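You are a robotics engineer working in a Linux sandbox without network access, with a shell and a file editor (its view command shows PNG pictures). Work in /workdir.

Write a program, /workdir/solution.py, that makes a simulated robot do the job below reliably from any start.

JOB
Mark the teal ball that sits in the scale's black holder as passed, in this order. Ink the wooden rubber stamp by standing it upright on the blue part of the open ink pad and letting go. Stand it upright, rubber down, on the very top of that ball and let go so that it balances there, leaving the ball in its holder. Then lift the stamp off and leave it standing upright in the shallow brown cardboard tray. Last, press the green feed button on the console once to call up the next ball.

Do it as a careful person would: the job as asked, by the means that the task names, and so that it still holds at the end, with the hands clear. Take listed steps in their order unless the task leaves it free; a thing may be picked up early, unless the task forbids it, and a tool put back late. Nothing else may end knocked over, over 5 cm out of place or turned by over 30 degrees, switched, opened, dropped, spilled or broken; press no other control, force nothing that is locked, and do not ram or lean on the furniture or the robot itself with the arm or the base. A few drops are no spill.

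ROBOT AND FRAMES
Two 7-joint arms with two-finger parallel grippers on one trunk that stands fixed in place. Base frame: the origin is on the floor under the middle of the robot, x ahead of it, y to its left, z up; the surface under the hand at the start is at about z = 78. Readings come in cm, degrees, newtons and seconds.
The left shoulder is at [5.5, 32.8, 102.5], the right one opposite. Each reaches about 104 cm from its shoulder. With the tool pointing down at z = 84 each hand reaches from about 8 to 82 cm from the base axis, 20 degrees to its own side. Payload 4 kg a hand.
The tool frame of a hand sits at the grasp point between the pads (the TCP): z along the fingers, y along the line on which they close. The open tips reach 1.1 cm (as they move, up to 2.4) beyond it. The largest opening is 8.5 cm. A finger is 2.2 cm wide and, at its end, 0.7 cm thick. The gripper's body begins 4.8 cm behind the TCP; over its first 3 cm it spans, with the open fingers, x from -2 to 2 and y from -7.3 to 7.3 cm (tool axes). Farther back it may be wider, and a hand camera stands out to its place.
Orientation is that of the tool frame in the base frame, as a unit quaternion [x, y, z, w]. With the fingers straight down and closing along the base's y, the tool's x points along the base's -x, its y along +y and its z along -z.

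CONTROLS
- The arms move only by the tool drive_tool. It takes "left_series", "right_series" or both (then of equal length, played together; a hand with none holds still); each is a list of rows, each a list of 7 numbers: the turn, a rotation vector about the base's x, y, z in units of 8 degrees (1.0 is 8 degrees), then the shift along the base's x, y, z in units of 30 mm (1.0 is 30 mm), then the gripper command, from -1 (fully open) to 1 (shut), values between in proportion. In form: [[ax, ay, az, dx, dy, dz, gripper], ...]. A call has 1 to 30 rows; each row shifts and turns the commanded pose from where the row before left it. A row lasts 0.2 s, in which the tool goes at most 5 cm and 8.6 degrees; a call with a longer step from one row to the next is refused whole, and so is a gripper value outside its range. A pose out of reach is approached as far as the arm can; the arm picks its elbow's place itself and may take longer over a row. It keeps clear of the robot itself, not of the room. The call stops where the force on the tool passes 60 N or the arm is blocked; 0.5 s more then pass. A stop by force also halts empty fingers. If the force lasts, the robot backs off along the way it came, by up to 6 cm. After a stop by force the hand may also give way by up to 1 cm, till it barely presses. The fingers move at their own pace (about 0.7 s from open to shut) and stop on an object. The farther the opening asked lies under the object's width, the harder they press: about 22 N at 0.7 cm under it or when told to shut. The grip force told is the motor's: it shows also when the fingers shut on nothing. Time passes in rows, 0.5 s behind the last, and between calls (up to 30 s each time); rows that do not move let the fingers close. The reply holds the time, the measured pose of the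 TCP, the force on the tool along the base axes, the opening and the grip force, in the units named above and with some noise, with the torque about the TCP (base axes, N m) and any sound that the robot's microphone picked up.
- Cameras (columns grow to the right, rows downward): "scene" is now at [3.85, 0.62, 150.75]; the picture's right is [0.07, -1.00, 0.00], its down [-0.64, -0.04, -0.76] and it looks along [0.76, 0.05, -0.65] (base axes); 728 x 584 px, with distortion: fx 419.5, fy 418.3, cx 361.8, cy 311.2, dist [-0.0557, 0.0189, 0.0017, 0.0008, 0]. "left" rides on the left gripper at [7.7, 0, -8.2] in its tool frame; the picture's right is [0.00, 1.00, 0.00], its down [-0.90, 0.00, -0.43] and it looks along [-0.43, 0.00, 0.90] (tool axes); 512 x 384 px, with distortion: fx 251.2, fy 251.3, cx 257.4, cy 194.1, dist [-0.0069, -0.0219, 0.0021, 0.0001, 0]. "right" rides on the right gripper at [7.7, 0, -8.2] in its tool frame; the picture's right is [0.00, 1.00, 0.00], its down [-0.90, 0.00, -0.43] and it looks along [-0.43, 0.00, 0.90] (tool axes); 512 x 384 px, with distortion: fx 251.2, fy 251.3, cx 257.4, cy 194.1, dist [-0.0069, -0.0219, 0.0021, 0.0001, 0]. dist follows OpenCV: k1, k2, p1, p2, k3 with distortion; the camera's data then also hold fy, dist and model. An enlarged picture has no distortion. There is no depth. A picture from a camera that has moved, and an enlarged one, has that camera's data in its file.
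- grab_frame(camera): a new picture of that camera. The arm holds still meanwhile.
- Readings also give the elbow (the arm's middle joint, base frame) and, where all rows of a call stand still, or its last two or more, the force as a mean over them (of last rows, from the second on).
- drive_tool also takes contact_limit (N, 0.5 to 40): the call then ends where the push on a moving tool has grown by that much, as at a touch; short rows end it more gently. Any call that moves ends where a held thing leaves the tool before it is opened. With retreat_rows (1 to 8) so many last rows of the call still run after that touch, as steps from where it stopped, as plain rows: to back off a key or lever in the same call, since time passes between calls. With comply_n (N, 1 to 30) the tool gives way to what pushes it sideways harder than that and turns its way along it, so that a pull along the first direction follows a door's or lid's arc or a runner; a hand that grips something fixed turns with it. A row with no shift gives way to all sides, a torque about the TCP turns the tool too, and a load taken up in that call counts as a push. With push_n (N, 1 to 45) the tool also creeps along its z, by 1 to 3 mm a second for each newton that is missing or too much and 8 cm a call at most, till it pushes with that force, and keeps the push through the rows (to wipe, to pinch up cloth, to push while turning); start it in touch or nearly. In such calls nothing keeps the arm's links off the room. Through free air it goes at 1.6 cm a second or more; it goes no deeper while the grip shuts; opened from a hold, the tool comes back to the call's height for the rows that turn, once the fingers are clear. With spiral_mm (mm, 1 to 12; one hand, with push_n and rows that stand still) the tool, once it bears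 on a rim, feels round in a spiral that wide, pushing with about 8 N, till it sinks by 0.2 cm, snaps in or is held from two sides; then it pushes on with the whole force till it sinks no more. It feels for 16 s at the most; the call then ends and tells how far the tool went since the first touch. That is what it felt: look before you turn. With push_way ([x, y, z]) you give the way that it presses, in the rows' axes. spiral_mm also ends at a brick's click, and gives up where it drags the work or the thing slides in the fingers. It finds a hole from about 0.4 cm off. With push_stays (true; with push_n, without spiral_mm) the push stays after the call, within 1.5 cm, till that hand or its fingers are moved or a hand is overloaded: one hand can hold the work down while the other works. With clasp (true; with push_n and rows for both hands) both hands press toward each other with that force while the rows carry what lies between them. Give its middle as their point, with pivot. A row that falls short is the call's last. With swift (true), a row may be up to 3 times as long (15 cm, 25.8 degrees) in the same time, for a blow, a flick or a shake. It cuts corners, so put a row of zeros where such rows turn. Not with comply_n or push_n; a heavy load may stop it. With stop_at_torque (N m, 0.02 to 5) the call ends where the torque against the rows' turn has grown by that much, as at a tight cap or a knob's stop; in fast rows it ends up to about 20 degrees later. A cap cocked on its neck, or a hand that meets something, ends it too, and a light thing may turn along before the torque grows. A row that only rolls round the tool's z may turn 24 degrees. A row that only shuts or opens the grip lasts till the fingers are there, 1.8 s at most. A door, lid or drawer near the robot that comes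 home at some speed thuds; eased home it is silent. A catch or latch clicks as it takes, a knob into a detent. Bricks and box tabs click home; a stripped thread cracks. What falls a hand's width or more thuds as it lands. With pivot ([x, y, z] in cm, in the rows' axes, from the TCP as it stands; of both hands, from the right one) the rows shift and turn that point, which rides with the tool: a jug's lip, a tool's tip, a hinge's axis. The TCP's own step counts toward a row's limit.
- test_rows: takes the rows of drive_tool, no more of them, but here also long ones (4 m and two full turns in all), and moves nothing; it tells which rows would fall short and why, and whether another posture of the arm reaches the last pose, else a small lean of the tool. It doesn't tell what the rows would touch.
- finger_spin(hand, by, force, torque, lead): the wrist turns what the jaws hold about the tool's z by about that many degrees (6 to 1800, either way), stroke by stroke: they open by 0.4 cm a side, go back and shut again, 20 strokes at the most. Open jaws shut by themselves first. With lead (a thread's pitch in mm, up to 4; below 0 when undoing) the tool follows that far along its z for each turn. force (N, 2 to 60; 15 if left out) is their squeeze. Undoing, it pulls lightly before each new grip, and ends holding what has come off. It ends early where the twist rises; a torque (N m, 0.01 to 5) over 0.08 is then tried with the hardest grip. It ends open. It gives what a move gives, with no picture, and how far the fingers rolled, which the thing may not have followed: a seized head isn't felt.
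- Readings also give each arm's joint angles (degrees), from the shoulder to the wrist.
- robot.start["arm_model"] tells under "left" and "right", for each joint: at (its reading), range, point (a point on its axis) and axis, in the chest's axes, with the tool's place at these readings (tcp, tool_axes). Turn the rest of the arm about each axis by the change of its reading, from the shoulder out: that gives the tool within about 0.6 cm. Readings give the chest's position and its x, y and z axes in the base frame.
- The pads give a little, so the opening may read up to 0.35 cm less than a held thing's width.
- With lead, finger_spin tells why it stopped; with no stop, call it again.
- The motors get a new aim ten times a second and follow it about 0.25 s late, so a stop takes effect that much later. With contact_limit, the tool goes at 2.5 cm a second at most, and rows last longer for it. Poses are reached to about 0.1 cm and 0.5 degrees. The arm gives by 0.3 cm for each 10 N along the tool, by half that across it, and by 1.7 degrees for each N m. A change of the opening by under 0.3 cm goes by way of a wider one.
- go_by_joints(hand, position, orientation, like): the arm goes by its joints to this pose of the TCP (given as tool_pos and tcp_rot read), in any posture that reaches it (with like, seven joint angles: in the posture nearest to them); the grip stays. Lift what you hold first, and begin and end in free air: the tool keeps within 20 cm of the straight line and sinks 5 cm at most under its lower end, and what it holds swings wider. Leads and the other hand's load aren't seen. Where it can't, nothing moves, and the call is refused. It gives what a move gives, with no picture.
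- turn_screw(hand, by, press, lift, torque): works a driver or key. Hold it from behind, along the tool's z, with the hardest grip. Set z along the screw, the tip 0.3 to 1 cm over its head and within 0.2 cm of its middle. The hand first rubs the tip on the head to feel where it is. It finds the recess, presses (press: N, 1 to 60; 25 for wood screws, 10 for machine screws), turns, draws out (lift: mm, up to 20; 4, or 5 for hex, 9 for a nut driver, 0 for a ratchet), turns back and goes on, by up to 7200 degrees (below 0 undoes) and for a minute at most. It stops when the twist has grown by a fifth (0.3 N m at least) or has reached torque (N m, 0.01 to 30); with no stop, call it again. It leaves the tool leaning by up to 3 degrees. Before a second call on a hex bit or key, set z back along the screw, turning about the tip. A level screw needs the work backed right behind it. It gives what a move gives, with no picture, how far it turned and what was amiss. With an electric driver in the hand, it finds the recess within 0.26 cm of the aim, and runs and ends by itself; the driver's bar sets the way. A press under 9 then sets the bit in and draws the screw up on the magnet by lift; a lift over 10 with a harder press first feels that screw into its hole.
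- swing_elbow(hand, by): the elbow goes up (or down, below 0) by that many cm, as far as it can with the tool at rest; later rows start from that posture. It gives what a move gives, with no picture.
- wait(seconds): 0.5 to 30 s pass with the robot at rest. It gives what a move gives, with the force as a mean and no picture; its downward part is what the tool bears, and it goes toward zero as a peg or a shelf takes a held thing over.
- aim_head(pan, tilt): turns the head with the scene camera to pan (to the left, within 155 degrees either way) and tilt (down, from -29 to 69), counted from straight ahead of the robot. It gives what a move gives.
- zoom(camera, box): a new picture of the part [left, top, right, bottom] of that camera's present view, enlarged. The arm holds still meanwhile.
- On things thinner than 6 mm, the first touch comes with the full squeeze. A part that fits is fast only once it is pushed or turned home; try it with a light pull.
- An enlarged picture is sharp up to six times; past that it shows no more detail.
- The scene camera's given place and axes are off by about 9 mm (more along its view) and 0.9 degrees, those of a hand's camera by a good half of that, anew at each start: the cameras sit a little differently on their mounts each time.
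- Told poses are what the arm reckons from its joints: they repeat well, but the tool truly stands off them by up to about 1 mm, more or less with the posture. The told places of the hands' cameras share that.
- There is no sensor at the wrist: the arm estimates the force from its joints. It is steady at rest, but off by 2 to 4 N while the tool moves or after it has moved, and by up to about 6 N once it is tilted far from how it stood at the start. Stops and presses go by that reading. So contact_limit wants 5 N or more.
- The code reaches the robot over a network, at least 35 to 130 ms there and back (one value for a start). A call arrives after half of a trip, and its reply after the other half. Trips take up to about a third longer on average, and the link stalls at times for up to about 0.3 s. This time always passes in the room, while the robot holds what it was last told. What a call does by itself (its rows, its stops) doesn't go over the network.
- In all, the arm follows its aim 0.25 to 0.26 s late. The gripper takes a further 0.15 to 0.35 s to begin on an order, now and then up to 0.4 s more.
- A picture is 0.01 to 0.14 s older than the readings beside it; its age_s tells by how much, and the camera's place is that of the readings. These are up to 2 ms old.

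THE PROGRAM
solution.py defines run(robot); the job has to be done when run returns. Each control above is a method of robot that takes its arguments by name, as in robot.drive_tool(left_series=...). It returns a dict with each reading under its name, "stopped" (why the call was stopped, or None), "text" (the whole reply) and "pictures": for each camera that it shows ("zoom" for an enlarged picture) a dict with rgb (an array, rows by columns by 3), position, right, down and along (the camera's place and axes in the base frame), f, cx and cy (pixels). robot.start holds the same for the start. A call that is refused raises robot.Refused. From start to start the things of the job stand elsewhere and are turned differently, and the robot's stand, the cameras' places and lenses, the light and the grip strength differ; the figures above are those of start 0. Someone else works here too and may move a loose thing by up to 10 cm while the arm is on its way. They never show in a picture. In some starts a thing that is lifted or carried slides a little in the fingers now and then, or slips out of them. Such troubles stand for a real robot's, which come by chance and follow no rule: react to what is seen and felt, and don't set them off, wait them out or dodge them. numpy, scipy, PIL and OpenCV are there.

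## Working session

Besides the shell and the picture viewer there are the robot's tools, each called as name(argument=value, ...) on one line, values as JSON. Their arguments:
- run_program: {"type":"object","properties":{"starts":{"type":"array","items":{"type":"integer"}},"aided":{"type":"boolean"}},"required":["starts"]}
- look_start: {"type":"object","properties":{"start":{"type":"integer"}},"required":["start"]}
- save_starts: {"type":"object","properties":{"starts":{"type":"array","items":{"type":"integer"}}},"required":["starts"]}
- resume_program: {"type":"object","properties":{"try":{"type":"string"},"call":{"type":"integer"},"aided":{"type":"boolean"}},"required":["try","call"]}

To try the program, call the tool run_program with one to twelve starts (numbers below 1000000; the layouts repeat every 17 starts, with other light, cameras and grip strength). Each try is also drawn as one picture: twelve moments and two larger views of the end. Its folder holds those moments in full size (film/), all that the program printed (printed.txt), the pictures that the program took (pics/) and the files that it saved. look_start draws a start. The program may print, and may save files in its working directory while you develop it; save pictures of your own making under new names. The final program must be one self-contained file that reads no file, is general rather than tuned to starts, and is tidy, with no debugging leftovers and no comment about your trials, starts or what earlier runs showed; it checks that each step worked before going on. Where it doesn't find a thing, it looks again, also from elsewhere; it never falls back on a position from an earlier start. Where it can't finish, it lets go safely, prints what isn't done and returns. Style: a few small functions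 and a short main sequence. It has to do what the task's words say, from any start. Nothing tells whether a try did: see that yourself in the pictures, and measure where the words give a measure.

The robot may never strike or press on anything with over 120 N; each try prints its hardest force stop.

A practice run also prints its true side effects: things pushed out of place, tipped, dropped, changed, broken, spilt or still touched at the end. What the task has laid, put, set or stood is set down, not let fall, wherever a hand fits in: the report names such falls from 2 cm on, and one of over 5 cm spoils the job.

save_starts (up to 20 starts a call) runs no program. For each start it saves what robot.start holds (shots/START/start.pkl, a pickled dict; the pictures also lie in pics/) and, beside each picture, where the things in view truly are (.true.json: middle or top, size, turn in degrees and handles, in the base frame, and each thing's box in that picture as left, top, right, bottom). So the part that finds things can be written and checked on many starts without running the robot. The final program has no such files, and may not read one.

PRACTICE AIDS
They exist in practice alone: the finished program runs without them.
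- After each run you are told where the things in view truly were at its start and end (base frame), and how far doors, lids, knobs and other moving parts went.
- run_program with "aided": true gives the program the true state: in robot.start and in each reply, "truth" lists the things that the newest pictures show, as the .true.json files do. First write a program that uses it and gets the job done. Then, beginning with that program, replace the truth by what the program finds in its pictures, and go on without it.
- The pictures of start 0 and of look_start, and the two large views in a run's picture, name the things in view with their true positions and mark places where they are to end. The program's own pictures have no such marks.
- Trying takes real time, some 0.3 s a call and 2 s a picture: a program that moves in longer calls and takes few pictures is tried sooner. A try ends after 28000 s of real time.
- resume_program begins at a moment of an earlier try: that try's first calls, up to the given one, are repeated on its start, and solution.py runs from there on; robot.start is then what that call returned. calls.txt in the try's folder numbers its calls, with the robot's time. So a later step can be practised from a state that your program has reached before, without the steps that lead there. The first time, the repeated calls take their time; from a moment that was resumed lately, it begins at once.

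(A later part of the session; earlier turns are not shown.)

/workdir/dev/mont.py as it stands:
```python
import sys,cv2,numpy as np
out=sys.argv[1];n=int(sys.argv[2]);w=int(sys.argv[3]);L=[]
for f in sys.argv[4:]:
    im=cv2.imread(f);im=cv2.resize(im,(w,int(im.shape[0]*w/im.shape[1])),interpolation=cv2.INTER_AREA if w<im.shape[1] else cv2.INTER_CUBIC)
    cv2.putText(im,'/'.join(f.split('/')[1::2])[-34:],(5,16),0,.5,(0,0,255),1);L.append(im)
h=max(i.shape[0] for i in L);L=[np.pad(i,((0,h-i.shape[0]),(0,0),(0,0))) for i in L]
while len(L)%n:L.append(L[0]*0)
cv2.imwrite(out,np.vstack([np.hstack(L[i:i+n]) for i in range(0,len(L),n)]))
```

```bash
cd /workdir; cat dev/lg.sh; cat dev/debug.py; cat dev/lab2.py; for s in 17 22 27 30 33 38; do echo == $s; cat runs/017_start$s/printed.txt; wc -l runs/017_start$s/log.txt; done
```

```text
# usage: lg.sh run from to
awk -v a=$2 -v b=$3 '{n=($1==">>")?$2:$1; if (n+0==n) cur=n+0; if (cur>=a && cur<=b) print}' runs/$1/log.txt | sed -e 's/  */ /g; s/\[ /[/g; s/stopped in row.*/STOP/' | cut -c1-${4:-150}


# ---- DEBUG HOOKS (dev build only)
np.set_printoptions(precision=2, suppress=True, linewidth=220)
import time as _time
_call, _seek, _like, _sight, _run = Cell.call, seek, likeness, Cell.sight_ball, run
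_S = {"n": 0, "truth": {}, "scores": [], "cell": None}
def yaw(frame): return np.degrees(np.arctan2(frame[1, 0], frame[0, 0]))
def _dcall(self, control, **a):
    _S["n"] += 1; _S["cell"] = self
    try:
        return _call(self, control, **a)
    finally:
        r = self.reading; _S["tool"] = self.tool; _S["cast"] = self.casts["right"]
        for t in reversed(r.get("truth") or []): _S["truth"][t["name"]] = t
        if control not in ("grab_frame", "zoom"):
            g = self.planner.gaps(self.joints) if self.ball is not None else np.zeros(1)
            ex = ("like", int(abs(self.joints - a["like"]).max())) if "like" in a else (a.get("contact_limit", ""),)
            print(_S["n"], control[:5], r["time"], self.tool[:3, 3], self.joints.round().astype(int), "gap %.1f@%d" % (g.min(), g.argmin()), "F", r["right_wrist_force"], "w", r["right_width"], *ex, r["stopped"] or "", r.get("heard", ""))
Cell.call = _dcall
def _err(name, f):
    key = {"stamp": "rubber stamp", "ink pad": "ink pad", "tray": "box lid"}[name]
    t = _S["truth"].get(key)
    if f is None or t is None: return ""
    if name == "stamp": return "err %s yaw %.0f/%s tilt %s" % (apply(f, 3.7 * UP) - t["centre"], yaw(f), t.get("yaw"), t.get("tilt"))
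    return "err %s yaw %.0f/%s" % (f[:2, 3] - t["top"][:2], yaw(f), t.get("yaw"))
def seek(picture, thing, guesses, shifts, axes=np.eye(3), in_view=0.2):
    t0 = _time.process_time()
    m = _seek(picture, thing, guesses, shifts, axes, in_view)
    s, l = m; f = l if s > 0.55 else None; least = 0
    kind = "held" if thing is HELD_STAMP else "detect" if in_view > 0.8 else "track"
    if kind == "held" and len(guesses) > 1: kind = "swing"
    if len(guesses) == len(LEANING) and shifts.max() == 2: kind = "lean"
    print("   ", _S["n"], kind, thing.name, "%.2f" % s, "" if l is None else "at %s d %s tilt %.1f" % (l[:3, 3], (l - guesses[len(guesses) // 2])[:3, 3] if in_view < 0.8 else "", tilt(l)), _err(thing.name, l), "cpu %.1f" % (_time.process_time() - t0))
    if kind == "swing": return m
    import pickle, zlib
    c = _S["cell"]
    open("trk_%03d_%s.pkz" % (_S["n"], kind), "wb").write(zlib.compress(pickle.dumps(dict(rgb=picture.rgb, lens=picture.lens, pose=picture.pose, hidden=picture.hidden, masks=picture.masks, cast=_S.get("cast"), guesses=guesses, shifts=shifts, axes=axes, in_view=in_view, least=least, kind=kind, thing=thing.name, truth=dict(_S["truth"]), tool=_S.get("tool"), found=f, ball=c.ball)), 1))
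    im = picture.rgb[:, :, ::-1].copy(); im[picture.hidden] //= 2
    if l is not None:
        for q in picture.project(apply(l, outline(picture, thing, l)[0])):
            cv2.circle(im, tuple(np.clip(np.round(q), -999, 9999).astype(int).tolist()), 1, (0, 255, 0) if f is not None else (0, 0, 255), -1)
    cv2.putText(im, "%s %s %.2f" % (kind, thing.name, s), (5, 36), 0, 0.5, (0, 255, 255))
    cv2.imwrite("dbg_%03d%s.jpg" % (_S["n"], "L" * (kind == "lean")), im)
    return m
def _dsight(self, reach):
    ok = _sight(self, reach); t = _S["truth"].get("soccer ball")
    c = self.correction
    print("   ", _S["n"], "ball", ok, self.ball, "" if t is None else self.ball - t["centre"], "corr", c[:3, 3], Rotation.from_matrix(c[:3, :3]).as_rotvec(degrees=True),
          "res", np.array([norm(apply(a @ c, b) - self.ball) for a, b in self.sightings]))
    return ok
Cell.sight_ball = _dsight
_button = detect_button
def detect_button(picture):
    m = _button(picture); f = m.place; t = _S["truth"].get("feed button")
    print("   ", _S["n"], "button", None if f is None else f[:3, 3], "" if f is None or t is None else f[:3, 3] - t["handles"][0])
    return m
_choose = choose_grip
def choose_grip(cell, spots):
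    t0 = _time.process_time(); ch = _choose(cell, spots)
    if ch is None: print("   ", _S["n"], "no grip"); return None
    tool, opening, posture = ch; z = tool[:3, 2]
    print("   ", _S["n"], "grip heading %.0f pitch %.0f" % (np.degrees(np.arctan2(z[1], z[0])), -np.degrees(np.arcsin(z[2]))), "x_z %.2f" % tool[2, 0], "in stamp", (inv(cell.places["stamp"]) @ tool)[:3, 3], opening, "cpu %.1f" % (_time.process_time() - t0))
    return tool, opening, posture
def _named(f):
    def g(cell, *a, **k):
        print("  >>", _S["n"], f.__name__); return f(cell, *a, **k)
    g.__name__ = f.__name__
    return g
for _n in "get_ready calibrate ink_stamp mark_ball stow_stamp press_feed free_hand pick_up carry set_down drag_clear".split():
    globals()[_n] = _named(globals()[_n])
def run(robot):
    import io, sys
    t = _time.process_time(); out = sys.stdout; sys.stdout = buf = io.StringIO()
    try:
        _run(robot)
    finally:
        sys.stdout = out; open("log.txt", "w").write(buf.getvalue())
        print("\n".join(l[:150] for l in buf.getvalue().splitlines() if l and not l[0].isdigit() and l[0] != " "))
        print("cpu %.0f" % (_time.process_time() - t))


# ---- RECOVERY TEST (dev build only): the test itself lets the stamp topple at awkward places
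PATIENCE = 25
_L = {"left": 4, "rng": None}
_pick = pick_up
def pick_up(cell, spots):
    if _L["rng"] is None: _L["rng"] = np.random.default_rng(int(abs(cell.ball.sum()) * 1e6) % 2**31)
    _pick(cell, spots); r = _L["rng"]
    if not _L["left"] or tilt(cell.tool @ cell.held) > 20 or cell.tool[2, 3] > 100: return
    for _ in range(300):
        p = np.array([r.uniform(-32, -9), r.uniform(-8, 55), 0]) + (*cell.ball[:2], BENCH)
        d = cell.planner.distances(p + 3.5 * UP)[[3, *range(8, 18)]]
        if d.min() < 2.5 or np.sort(cell.planner.distances(p + 3.99 * UP)[[3, *range(8, 18)]])[0] > 3.55 + 2 * (r.random() < 0.15): continue
        a = r.uniform(0, 360)
        ss = [pose(p + 2.5 * UP, turn("ZYZ", (a + 30 * i, 38, 90 * k + 45 * j))) for i in range(12) for k in range(4) for j in (0, 1)]
        try: carry(cell, ss); break
        except OutOfReach: pass
    else: return
    _L["left"] -= 1
    print("TEST release at", (p - (*cell.ball[:2], 78)).round())
    cell.drive(shifted(cell.tool, -2 * UP), contact_limit=8)
    cell.way_out = entry(cell.tool); cell.grip(OPEN); cell.call("wait", seconds=1); cell.places["stamp"] = None
    raise Trouble("the stamp slipped (test)")
== 17
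TEST release at [-12.  -0.   0.]
ink_stamp: the stamp slipped (test)
ink_stamp: the arm cannot get there
TEST release at [-10.   5.   0.]
mark_ball: the stamp slipped (test)
TEST release at [-18.  50.   0.]
ink_stamp: the stamp slipped (test)
TEST release at [-11.  47.   0.]
ink_stamp: the stamp slipped (test)
cpu 52
311 runs/017_start17/log.txt
== 22
TEST release at [-30.  49.   0.]
ink_stamp: the stamp slipped (test)
TEST release at [-30.  51.   0.]
ink_stamp: the stamp slipped (test)
TEST release at [-11.  46.   0.]
ink_stamp: the stamp slipped (test)
TEST release at [-24.  41.   0.]
ink_stamp: the stamp slipped (test)
cpu 56
256 runs/017_start22/log.txt
== 27
TEST release at [-19.  43.   0.]
ink_stamp: the stamp slipped (test)
TEST release at [-29.  42.   0.]
ink_stamp: the stamp slipped (test)
TEST release at [-18.  43.   0.]
ink_stamp: the stamp slipped (test)
TEST release at [-11.  -6.   0.]
ink_stamp: the stamp slipped (test)
mark_ball: the stamp slipped out of the fingers
mark_ball: the stamp slipped out of the fingers
ink_stamp: the arm cannot get there
ink_stamp: the stamp slipped out of the fingers
cpu 74
412 runs/017_start27/log.txt
== 30
TEST release at [-11.  45.   0.]
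ink_stamp: the stamp slipped (test)
ink_stamp: the fingers did not get round the stamp
ink_stamp: the fingers did not get round the stamp
ink_stamp: the fingers did not get round the stamp
ink_stamp: the fingers did not get round the stamp
TEST release at [-11.  37.   0.]
mark_ball: the stamp slipped (test)
TEST release at [-23.  40.   0.]
mark_ball: the stamp slipped (test)
TEST release at [-12.  36.   0.]
mark_ball: the stamp slipped (test)
cpu 192
625 runs/017_start30/log.txt
== 33
TEST release at [-12.  37.   0.]
ink_stamp: the stamp slipped (test)
TEST release at [-15.  44.   0.]
ink_stamp: the stamp slipped (test)
ink_stamp: the arm cannot get there
ink_stamp: the ink pad does not stay in its place
TEST release at [-32.  54.   0.]
ink_stamp: the stamp slipped (test)
TEST release at [-11.  15.   0.]
ink_stamp: the stamp slipped (test)
cpu 60
345 runs/017_start33/log.txt
== 38
TEST release at [-11.  42.   0.]
ink_stamp: the stamp slipped (test)
TEST release at [-23.  36.   0.]
ink_stamp: the stamp slipped (test)
ink_stamp: the hand was stopped on its way
ink_stamp: the stamp is not wholly on the ink pad
TEST release at [-11.  49.   0.]
ink_stamp: the stamp slipped (test)
ink_stamp: the stamp is not to be seen
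ink_stamp: the stamp is not to be seen
ink_stamp: the stamp is not to be seen
ink_stamp: the stamp is not to be seen
Not done: ink stamp
Not done: mark ball
Not done: stow stamp
Not done: press feed
cpu 397
553 runs/017_start38/log.txt
```

```bash
cd /workdir; grep -n "TEST\|_stamp:\|mark_ball:" runs/017_start30/log.txt; grep -v "^[0-9]" runs/017_start30/log.txt | sed -e 's/  */ /g' | cut -c1-140 | sed -n 20,150p
```

```text
51:TEST release at [-11.  45.   0.]
55:ink_stamp: the stamp slipped (test)
126:ink_stamp: the fingers did not get round the stamp
191:ink_stamp: the fingers did not get round the stamp
255:ink_stamp: the fingers did not get round the stamp
319:ink_stamp: the fingers did not get round the stamp
382:TEST release at [-11.  37.   0.]
386:mark_ball: the stamp slipped (test)
458:TEST release at [-23.  40.   0.]
462:mark_ball: the stamp slipped (test)
519:TEST release at [-12.  36.   0.]
523:mark_ball: the stamp slipped (test)
 31 grip heading -55 pitch 60 x_z 0.51 in stamp [0. 0. 5.7] 5.4 cpu 3.7
 33 track stamp 0.94 at [ 47.65 -22.94 77.95] d [ 0.04 0.08 -0.05] tilt 0.0 err [-0.05 -0.04 -0.05] yaw 79/-100.0 tilt 0 cpu 0.1
 35 track stamp 0.92 at [ 47.67 -22.91 77.94] d [ 0.02 0.03 -0.06] tilt 0.0 err [-0.03 -0.02 -0.06] yaw 80/-100.0 tilt 0 cpu 0.1
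 39 held stamp 0.99 at [ 47.59 -22.85 82.56] d [-0.03 0.07 0.04] tilt 0.5 err [-0.09 0.02 0.06] yaw 80/-100.0 tilt 0 cpu 0.1
 39 swing stamp 0.99 at [ 47.6 -22.85 82.56] d [-0.02 0.07 0.04] tilt 0.5 err [-0.09 0.02 0.06] yaw 80/-100.0 tilt 0 cpu 0.3
 >> 39 carry
TEST release at [-11. 45. 0.]
ink_stamp: the stamp slipped (test)
 >> 45 free_hand
 >> 46 ink_stamp
 >> 46 pick_up
 47 detect stamp 0.78 at [68.06 18.79 78.62] d tilt 89.2 err [ 0.18 0.04 -0.82] yaw -84/-84.0 tilt 89 cpu 1.6
 47 detect stamp 0.87 at [67.5 18.81 81.56] d tilt 114.3 err [-0.05 0.04 0.54] yaw -51/-84.0 tilt 89 cpu 0.8
 50 detect stamp 0.84 at [67.42 18.44 81.66] d tilt 116.0 err [-0.1 -0.14 0.53] yaw -49/-84.0 tilt 89 cpu 1.1
 50 detect stamp 0.87 at [67.48 18.76 81.38] d tilt 115.6 err [-0.03 -0.02 0.28] yaw -112/-84.0 tilt 89 cpu 0.8
 50 no grip
 >> 50 drag_clear
 60 detect stamp 0.89 at [67.85 19.17 78.75] d tilt 89.3 err [ 0.07 0.36 -0.71] yaw -85/-85.0 tilt 89 cpu 2.9
 63 detect stamp 0.93 at [67.86 19.09 78.45] d tilt 89.3 err [ 0.08 0.3 -1. ] yaw -85/-85.0 tilt 89 cpu 1.1
 63 no grip
 >> 63 drag_clear
 71 detect stamp 0.89 at [67.64 19.34 78.61] d tilt 88.6 err [ 0.05 0.48 -0.8 ] yaw -86/-86.0 tilt 89 cpu 2.5
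 73 detect stamp 0.93 at [67.6 19.31 78.54] d tilt 88.9 err [ 0.01 0.48 -0.89] yaw -86/-86.0 tilt 89 cpu 1.2
 73 no grip
 >> 73 drag_clear
 81 detect stamp 0.90 at [67.39 18.61 81.1 ] d tilt 107.2 err [-0.05 -0.12 0.5 ] yaw -43/-87.0 tilt 89 cpu 2.9
 83 detect stamp 0.92 at [67.57 19.36 78.58] d tilt 89.1 err [-0.02 0.39 -0.86] yaw -87/-87.0 tilt 89 cpu 1.4
 83 no grip
 >> 83 drag_clear
 91 detect stamp 0.87 at [67.33 19.47 78.73] d tilt 89.5 err [ 0.03 0.45 -0.74] yaw -88/-88.0 tilt 89 cpu 2.6
 93 detect stamp 0.92 at [67.35 19.49 78.56] d tilt 88.9 err [ 0.05 0.48 -0.87] yaw -88/-88.0 tilt 89 cpu 1.3
 93 no grip
 >> 93 drag_clear
ink_stamp: the fingers did not get round the stamp
 >> 100 free_hand
 >> 100 ink_stamp
 >> 100 pick_up
 101 detect stamp 0.89 at [67.32 19.55 78.8 ] d tilt 89.0 err [-0.08 0.34 -0.64] yaw -88/-89.0 tilt 89 cpu 2.9
 103 detect stamp 0.93 at [67.4 19.57 78.64] d tilt 89.0 err [ 0. 0.41 -0.8 ] yaw -89/-89.0 tilt 89 cpu 1.4
 103 no grip
 >> 103 drag_clear
 111 detect stamp 0.88 at [67.34 19.5 78.83] d tilt 90.2 err [-0.05 0.33 -0.68] yaw -89/-89.0 tilt 89 cpu 2.9
 113 detect stamp 0.93 at [67.23 19.44 78.58] d tilt 89.2 err [-0.17 0.31 -0.87] yaw -90/-89.0 tilt 89 cpu 1.1
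 113 no grip
 >> 113 drag_clear
 121 detect stamp 0.86 at [66.91 18.71 80.78] d tilt 103.6 err [ 0.02 -0.02 0.41] yaw -7/-89.0 tilt 89 cpu 2.1
 123 detect stamp 0.94 at [67.01 19.39 78.73] d tilt 90.2 err [ 0.01 0.48 -0.78] yaw -90/-89.0 tilt 89 cpu 1.2
 123 no grip
 >> 123 drag_clear
 131 detect stamp 0.86 at [66.43 19.03 79.32] d tilt 94.8 err [-0.02 0.35 -0.49] yaw -99/-95.0 tilt 89 cpu 1.5
 133 detect stamp 0.93 at [66.44 19.33 78.72] d tilt 90.2 err [-0.04 0.49 -0.79] yaw -96/-95.0 tilt 89 cpu 1.2
 133 no grip
 >> 133 drag_clear
 141 detect stamp 0.87 at [66.21 19.01 79.27] d tilt 95.1 err [-0.04 0.27 -0.56] yaw -99/-96.0 tilt 89 cpu 2.1
 144 detect stamp 0.89 at [66.17 18.71 80.59] d tilt 101.1 err [-0.03 -0.08 0.38] yaw -65/-96.0 tilt 89 cpu 1.2
 144 no grip
 >> 144 drag_clear
ink_stamp: the fingers did not get round the stamp
 >> 151 free_hand
 >> 151 ink_stamp
 >> 151 pick_up
 152 detect stamp 0.86 at [65.88 19. 79.18] d tilt 94.1 err [ 0.03 0.28 -0.58] yaw -99/-97.0 tilt 89 cpu 1.9
 154 detect stamp 0.93 at [65.9 19.19 78.82] d tilt 90.9 err [ 0.04 0.44 -0.74] yaw -99/-97.0 tilt 89 cpu 1.1
 154 no grip
 >> 154 drag_clear
 162 detect stamp 0.89 at [65.69 18.92 79.13] d tilt 93.5 err [-0.05 0.33 -0.59] yaw -100/-98.0 tilt 89 cpu 1.9
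 164 detect stamp 0.92 at [65.76 19.02 78.89] d tilt 91.0 err [ 0.01 0.43 -0.68] yaw -99/-98.0 tilt 89 cpu 1.2
 164 no grip
 >> 164 drag_clear
 172 detect stamp 0.89 at [65.36 18.74 79.1 ] d tilt 92.5 err [-0.06 0.27 -0.56] yaw -102/-100.0 tilt 89 cpu 2.2
 174 detect stamp 0.93 at [65.32 18.78 78.95] d tilt 90.7 err [-0.12 0.26 -0.59] yaw -101/-100.0 tilt 89 cpu 1.0
 174 no grip
 >> 174 drag_clear
 182 detect stamp 0.88 at [65.2 18.54 79.33] d tilt 95.0 err [ 0. 0.25 -0.49] yaw -103/-101.0 tilt 89 cpu 2.3
 184 detect stamp 0.93 at [65.26 18.77 78.82] d tilt 90.6 err [ 0.04 0.43 -0.72] yaw -102/-101.0 tilt 89 cpu 1.3
 184 no grip
 >> 184 drag_clear
 192 detect stamp 0.89 at [65.14 18.51 79.2 ] d tilt 93.3 err [-0.07 0.29 -0.52] yaw -102/-101.0 tilt 89 cpu 2.0
 194 detect stamp 0.94 at [65.18 18.85 78.58] d tilt 88.8 err [-0.05 0.58 -0.84] yaw -101/-101.0 tilt 89 cpu 1.1
 194 no grip
 >> 194 drag_clear
ink_stamp: the fingers did not get round the stamp
 >> 201 free_hand
 >> 201 ink_stamp
 >> 201 pick_up
 202 detect stamp 0.88 at [64.87 18.32 78.98] d tilt 90.9 err [-0.02 0.31 -0.58] yaw -104/-103.0 tilt 89 cpu 2.5
 204 detect stamp 0.90 at [64.82 18.31 78.97] d tilt 90.6 err [-0.07 0.3 -0.56] yaw -104/-103.0 tilt 89 cpu 1.1
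 204 no grip
 >> 204 drag_clear
 212 detect stamp 0.89 at [64.89 18.22 79.01] d tilt 92.7 err [ 0.02 0.39 -0.66] yaw -105/-103.0 tilt 89 cpu 2.2
 214 detect stamp 0.93 at [64.8 18.23 78.97] d tilt 91.0 err [-0.08 0.35 -0.6 ] yaw -104/-103.0 tilt 89 cpu 1.0
 214 no grip
 >> 214 drag_clear
 222 detect stamp 0.88 at [64.54 18.09 78.95] d tilt 89.4 err [-0.12 0.26 -0.51] yaw -105/-105.0 tilt 89 cpu 2.2
 224 detect stamp 0.91 at [64.51 18.09 78.94] d tilt 91.0 err [-0.15 0.31 -0.63] yaw -106/-105.0 tilt 89 cpu 1.3
 224 no grip
 >> 224 drag_clear
 232 detect stamp 0.92 at [64.31 17.99 78.95] d tilt 90.0 err [-0.04 0.34 -0.54] yaw -106/-107.0 tilt 89 cpu 2.5
 234 detect stamp 0.93 at [64.24 17.86 79.1 ] d tilt 90.9 err [-0.08 0.27 -0.46] yaw -107/-107.0 tilt 89 cpu 1.5
 234 no grip
 >> 234 drag_clear
 242 detect stamp 0.90 at [64.17 17.67 79.05] d tilt 91.6 err [-0.03 0.26 -0.55] yaw -109/-108.0 tilt 89 cpu 2.3
 244 detect stamp 0.89 at [64.06 17.75 78.97] d tilt 90.8 err [-0.15 0.32 -0.58] yaw -108/-108.0 tilt 89 cpu 1.3
 244 no grip
 >> 244 drag_clear
ink_stamp: the fingers did not get round the stamp
 >> 251 free_hand
 >> 251 ink_stamp
 >> 251 pick_up
 252 detect stamp 0.92 at [64.12 15.29 79.05] d tilt 90.1 err [-0.12 0.28 -0.45] yaw -107/-106.0 tilt 89 cpu 2.4
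 254 detect stamp 0.95 at [64.13 15.39 78.77] d tilt 90.4 err [-0.1 0.37 -0.75] yaw -107/-106.0 tilt 89 cpu 1.0
 254 no grip
 >> 254 drag_clear
 262 detect stamp 0.94 at [64.15 14.63 79.37] d tilt 94.7 err [-0.05 0.15 -0.43] yaw -103/-102.0 tilt 89 cpu 2.2
 265 detect stamp 0.92 at [64.3 14.76 78.48] d tilt 88.9 err [ 0.09 0.26 -0.95] yaw -102/-102.0 tilt 89 cpu 1.0
 265 grip heading -12 pitch 79 x_z -0.19 in stamp [0.02 1.16 3.45] 3.6 cpu 3.4
 269 track stamp 0.94 at [64.39 14.42 78.9 ] d [ 0.33 -0.11 -0.55] tilt 88.9 err [ 0.17 -0.1 -0.53] yaw -102/-102.0 tilt 89 cpu 0.1
 271 track stamp 0.95 at [64.3 14.45 79.09] d [ 0.29 -0.06 -0.32] tilt 87.9 err [ 0.09 -0.08 -0.27] yaw -102/-102.0 tilt 89 cpu 0.1
 275 held stamp 0.99 at [64.07 14.51 83.68] d [ 0.04 -0.01 -0.17] tilt 87.5 err [-0.04 0. -0.05] yaw -102/-103.0 tilt 89 cpu 0.1
 275 swing stamp 0.99 at [64.08 14.52 83.68] d [ 0.05 -0. -0.17] tilt 87.6 err [-0.03 0.01 -0.06] yaw -102/-103.0 tilt 89 cpu 0.2
 >> 275 carry
 >> 279 set_down
 280 held stamp 0.99 at [51.28 5.12 83.79] d [ 0.02 -0.02 -0.03] tilt 0.7 err [ 0.13 0.02 -0.01] yaw 115/114.0 tilt 2 cpu 0.1
 280 swing stamp 0.99 at [51.29 5.12 83.79] d [ 0.02 -0.02 -0.04] tilt 0.8 err [ 0.14 0.02 -0.01] yaw 115/114.0 tilt 2 cpu 0.3
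 286 track stamp 0.94 at [51.45 5.18 79.12] d [ 0.16 0.05 -0.28] tilt 0.5 err [ 0.33 0.15 -0.28] yaw 114/114.0 tilt 0 cpu 0.1
 287 track ink pad 0.76 at [51.72 5.75 79.34] d [ 0.44 0.63 -0.01] tilt 0.1 err [0.52 0.45] yaw 127/127.0 cpu 0.1
 >> 287 free_hand
 >> 287 mark_ball
 >> 287 pick_up
 287 grip heading -36 pitch 27 x_z 0.89 in stamp [ 0. -0. 5.7] 5.4 cpu 1.1
 291 track stamp 0.96 at [51.2 4.87 79.04] d [-0.1 -0.24 -0.31] tilt 0.3 err [ 0.11 -0.14 -0.36] yaw 114/114.0 tilt 0 cpu 0.1
```

```bash
cd /workdir; sh dev/lg.sh 017_start30 50 73 200; sh dev/lg.sh 017_start30 244 262 200; ls runs/017_start30 | head -50 | tr '\n' ' '
```

```text
 50 detect stamp 0.84 at [67.42 18.44 81.66] d tilt 116.0 err [-0.1 -0.14 0.53] yaw -49/-84.0 tilt 89 cpu 1.1
 50 detect stamp 0.87 at [67.48 18.76 81.38] d tilt 115.6 err [-0.03 -0.02 0.28] yaw -112/-84.0 tilt 89 cpu 0.8
 50 no grip
 >> 50 drag_clear
51 go_by 88.9 [61.3 22.86 106.95] [44 36 -13 81 -96 -21 87] gap 12.2@5 F [-0.9, 1.5, -3.5] w 5.45 like 2 
52 go_by 91.5 [64.23 24.39 102.77] [43 42 5 76 -77 15 84] gap 14.7@5 F [0.3, 0.0, -3.0] w 5.45 like 4 
53 go_by 94.2 [60.47 14.49 92.73] [44 47 26 71 -59 52 78] gap 11.9@14 F [-0.6, 1.3, -2.0] w 5.45 like 3 
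54 drive 95.5 [60.49 14.47 92.71] [44 47 26 71 -59 52 78] gap 11.9@14 F [-0.7, 0.8, -2.3] w 1.53 
55 drive 99.7 [61.24 17.32 84.43] [44 56 23 70 -64 46 82] gap 3.9@3 F [-0.4, -0.8, -1.1] w 1.53 15 
56 drive 104.2 [61.37 17.29 83.22] [44 56 22 70 -64 45 83] gap 3.2@3 F [0.1, 0.0, -0.5] w 1.53 6 STOP
57 drive 108.4 [59.33 8.68 83.2 ] [37 50 19 85 -68 43 98] gap 4.4@2 F [-0.1, 2.4, -1.6] w 1.53 15 
58 drive 110.0 [58.55 5.84 92.77] [38 40 24 85 -59 51 89] gap 11.3@1 F [0.4, 0.4, -0.9] w 1.53 
59 drive 111.6 [58.56 5.83 92.7 ] [38 40 24 85 -60 51 90] gap 11.3@1 F [0.3, -0.1, -0.6] w 5.45 
 60 detect stamp 0.89 at [67.85 19.17 78.75] d tilt 89.3 err [0.07 0.36 -0.71] yaw -85/-85.0 tilt 89 cpu 2.9
61 go_by 116.6 [58.54 6.86 98.48] [46 35 29 83 -50 49 67] gap 11.0@5 F [0.4, 0.5, -2.4] w 5.45 like 2 
62 go_by 118.7 [58.63 7.69 105.32] [50 28 27 81 -37 45 42] gap 8.2@5 F [-0.5, 0.4, -3.3] w 5.45 like 2 
 63 detect stamp 0.93 at [67.86 19.09 78.45] d tilt 89.3 err [0.08 0.3 -1. ] yaw -85/-85.0 tilt 89 cpu 1.1
 63 no grip
 >> 63 drag_clear
64 go_by 125.3 [60.45 14.7 92.8 ] [44 47 26 71 -58 52 77] gap 11.9@14 F [0.3, 0.1, -0.4] w 5.45 like 4 
65 drive 126.9 [60.36 14.71 92.82] [44 47 26 70 -58 53 77] gap 12.0@14 F [0.4, 0.6, -0.3] w 1.53 
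66 drive 131.1 [61.19 17.56 84.4 ] [44 56 22 69 -63 46 81] gap 3.8@3 F [0.3, 0.0, -1.2] w 1.53 15 
67 drive 135.6 [61.25 17.54 83.17] [44 56 21 70 -64 44 83] gap 2.9@3 F [1.0, -0.6, -0.4] w 1.53 6 STOP
68 drive 140.2 [59.01 8.05 83.14] [36 49 17 87 -68 40 100] gap 4.0@2 F [-0.6, -0.2, -2.4] w 1.53 15 
69 drive 141.8 [58.19 5.05 92.64] [37 39 22 87 -60 50 91] gap 11.5@1 F [-0.4, 0.9, -1.3] w 1.53 
70 drive 143.4 [58.21 5.06 92.64] [37 39 22 87 -60 50 91] gap 11.5@1 F [-0.4, 0.8, -1.0] w 5.45 
 71 detect stamp 0.89 at [67.64 19.34 78.61] d tilt 88.6 err [0.05 0.48 -0.8 ] yaw -86/-86.0 tilt 89 cpu 2.5
72 go_by 147.3 [59.79 1.81 102.16] [36 29 26 92 -68 50 92] gap 11.0@9 F [-0.1, 1.2, -2.8] w 5.45 like 3 
 73 detect stamp 0.93 at [67.6 19.31 78.54] d tilt 88.9 err [0.01 0.48 -0.89] yaw -86/-86.0 tilt 89 cpu 1.2
 73 no grip
 >> 73 drag_clear
 244 detect stamp 0.89 at [64.06 17.75 78.97] d tilt 90.8 err [-0.15 0.32 -0.58] yaw -108/-108.0 tilt 89 cpu 1.3
 244 no grip
 >> 244 drag_clear
245 go_by 641.7 [58.07 15.71 92.95] [44 50 30 64 -61 65 88] gap 12.3@3 F [-0.1, -0.6, -0.3] w 5.4 like 0 
246 drive 643.3 [58.04 15.76 92.97] [44 50 29 64 -61 65 88] gap 12.3@3 F [-0.4, -0.2, -0.6] w 1.53 
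247 drive 647.4 [58.07 18.74 84.58] [45 58 26 65 -65 58 93] gap 3.6@3 F [-0.8, 0.5, -1.2] w 1.53 15 
248 drive 652.2 [58.22 18.69 83.25] [44 59 25 66 -66 56 95] gap 2.7@3 F [-0.2, -0.3, 0.6] w 1.53 6 STOP
249 drive 656.9 [59.26 8.73 83.21] [36 54 24 76 -66 58 107] gap 4.2@2 F [-0.2, 1.7, -1.0] w 1.53 15 
250 drive 658.5 [59.33 5.7 92.71] [36 46 28 74 -60 66 100] gap 6.3@1 F [-0.5, -0.4, -2.1] w 1.53 
251 drive 659.9 [59.32 5.69 92.73] [36 46 28 74 -60 66 100] gap 6.3@1 F [-1.0, -0.7, -1.4] w 5.4 
ink_stamp: the fingers did not get round the stamp
 >> 251 free_hand
 >> 251 ink_stamp
 >> 251 pick_up
 252 detect stamp 0.92 at [64.12 15.29 79.05] d tilt 90.1 err [-0.12 0.28 -0.45] yaw -107/-106.0 tilt 89 cpu 2.4
253 go_by 664.0 [62.12 0.63 105.57] [32 38 31 64 -54 77 85] gap 8.4@1 F [-0.4, 0.7, -0.9] w 5.4 like 1 
 254 detect stamp 0.95 at [64.13 15.39 78.77] d tilt 90.4 err [-0.1 0.37 -0.75] yaw -107/-106.0 tilt 89 cpu 1.0
 254 no grip
 >> 254 drag_clear
255 go_by 669.8 [58.04 13.16 92.78] [42 48 27 69 -59 63 92] gap 11.5@1 F [-1.5, -1.1, -0.1] w 5.4 like 3 
256 drive 672.1 [58.05 13.25 92.81] [42 48 27 69 -59 63 91] gap 11.5@1 F [-1.3, -1.1, 0.4] w 1.53 
257 drive 676.2 [58.07 16.2 84.41] [42 56 24 68 -64 57 96] gap 5.3@3 F [-0.1, 0.5, 0.0] w 1.53 15 
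258 drive 680.3 [58.19 16.22 83.28] [42 57 23 69 -65 55 98] gap 4.8@3 F [0.2, 0.7, 1.8] w 1.53 6 STOP
259 drive 682.7 [58.68 11.88 83.3 ] [38 55 22 73 -64 56 102] gap 4.9@2 F [-0.7, 2.5, -0.9] w 1.53 15 
260 drive 684.3 [58.7 8.83 92.84] [38 47 26 72 -59 65 96] gap 8.3@1 F [-0.3, 1.1, -2.4] w 1.53 
261 drive 685.9 [58.69 8.89 92.83] [38 47 26 72 -59 65 96] gap 8.3@1 F [-0.1, 0.3, -0.9] w 5.4 
 262 detect stamp 0.94 at [64.15 14.63 79.37] d tilt 94.7 err [-0.05 0.15 -0.43] yaw -103/-102.0 tilt 89 cpu 2.2
calls.txt dbg_021.jpg dbg_022.jpg dbg_025.jpg dbg_026.jpg dbg_028.jpg dbg_029.jpg dbg_031.jpg dbg_033.jpg dbg_035.jpg dbg_039.jpg dbg_047.jpg dbg_050.jpg dbg_060.jpg dbg_063.jpg dbg_071.jpg dbg_073.jpg dbg_081.jpg dbg_083.jpg dbg_091.jpg dbg_093.jpg dbg_101.jpg dbg_103.jpg dbg_111.jpg dbg_113.jpg dbg_121.jpg dbg_123.jpg dbg_131.jpg dbg_133.jpg dbg_141.jpg dbg_144.jpg dbg_152.jpg dbg_154.jpg dbg_162.jpg dbg_164.jpg dbg_172.jpg dbg_174.jpg dbg_182.jpg dbg_184.jpg dbg_192.jpg dbg_194.jpg dbg_202.jpg dbg_204.jpg dbg_212.jpg dbg_214.jpg dbg_222.jpg dbg_224.jpg dbg_232.jpg dbg_234.jpg dbg_242.jpg 
```

```bash
cd /workdir/dev; python3 mont.py a.png 3 500 ../runs/017_start30/dbg_050.jpg ../runs/017_start30/dbg_063.jpg ../runs/017_start30/dbg_123.jpg ../runs/017_start30/dbg_204.jpg ../runs/017_start30/dbg_254.jpg ../runs/017_start30/dbg_265.jpg
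```

```text
(no output)
```

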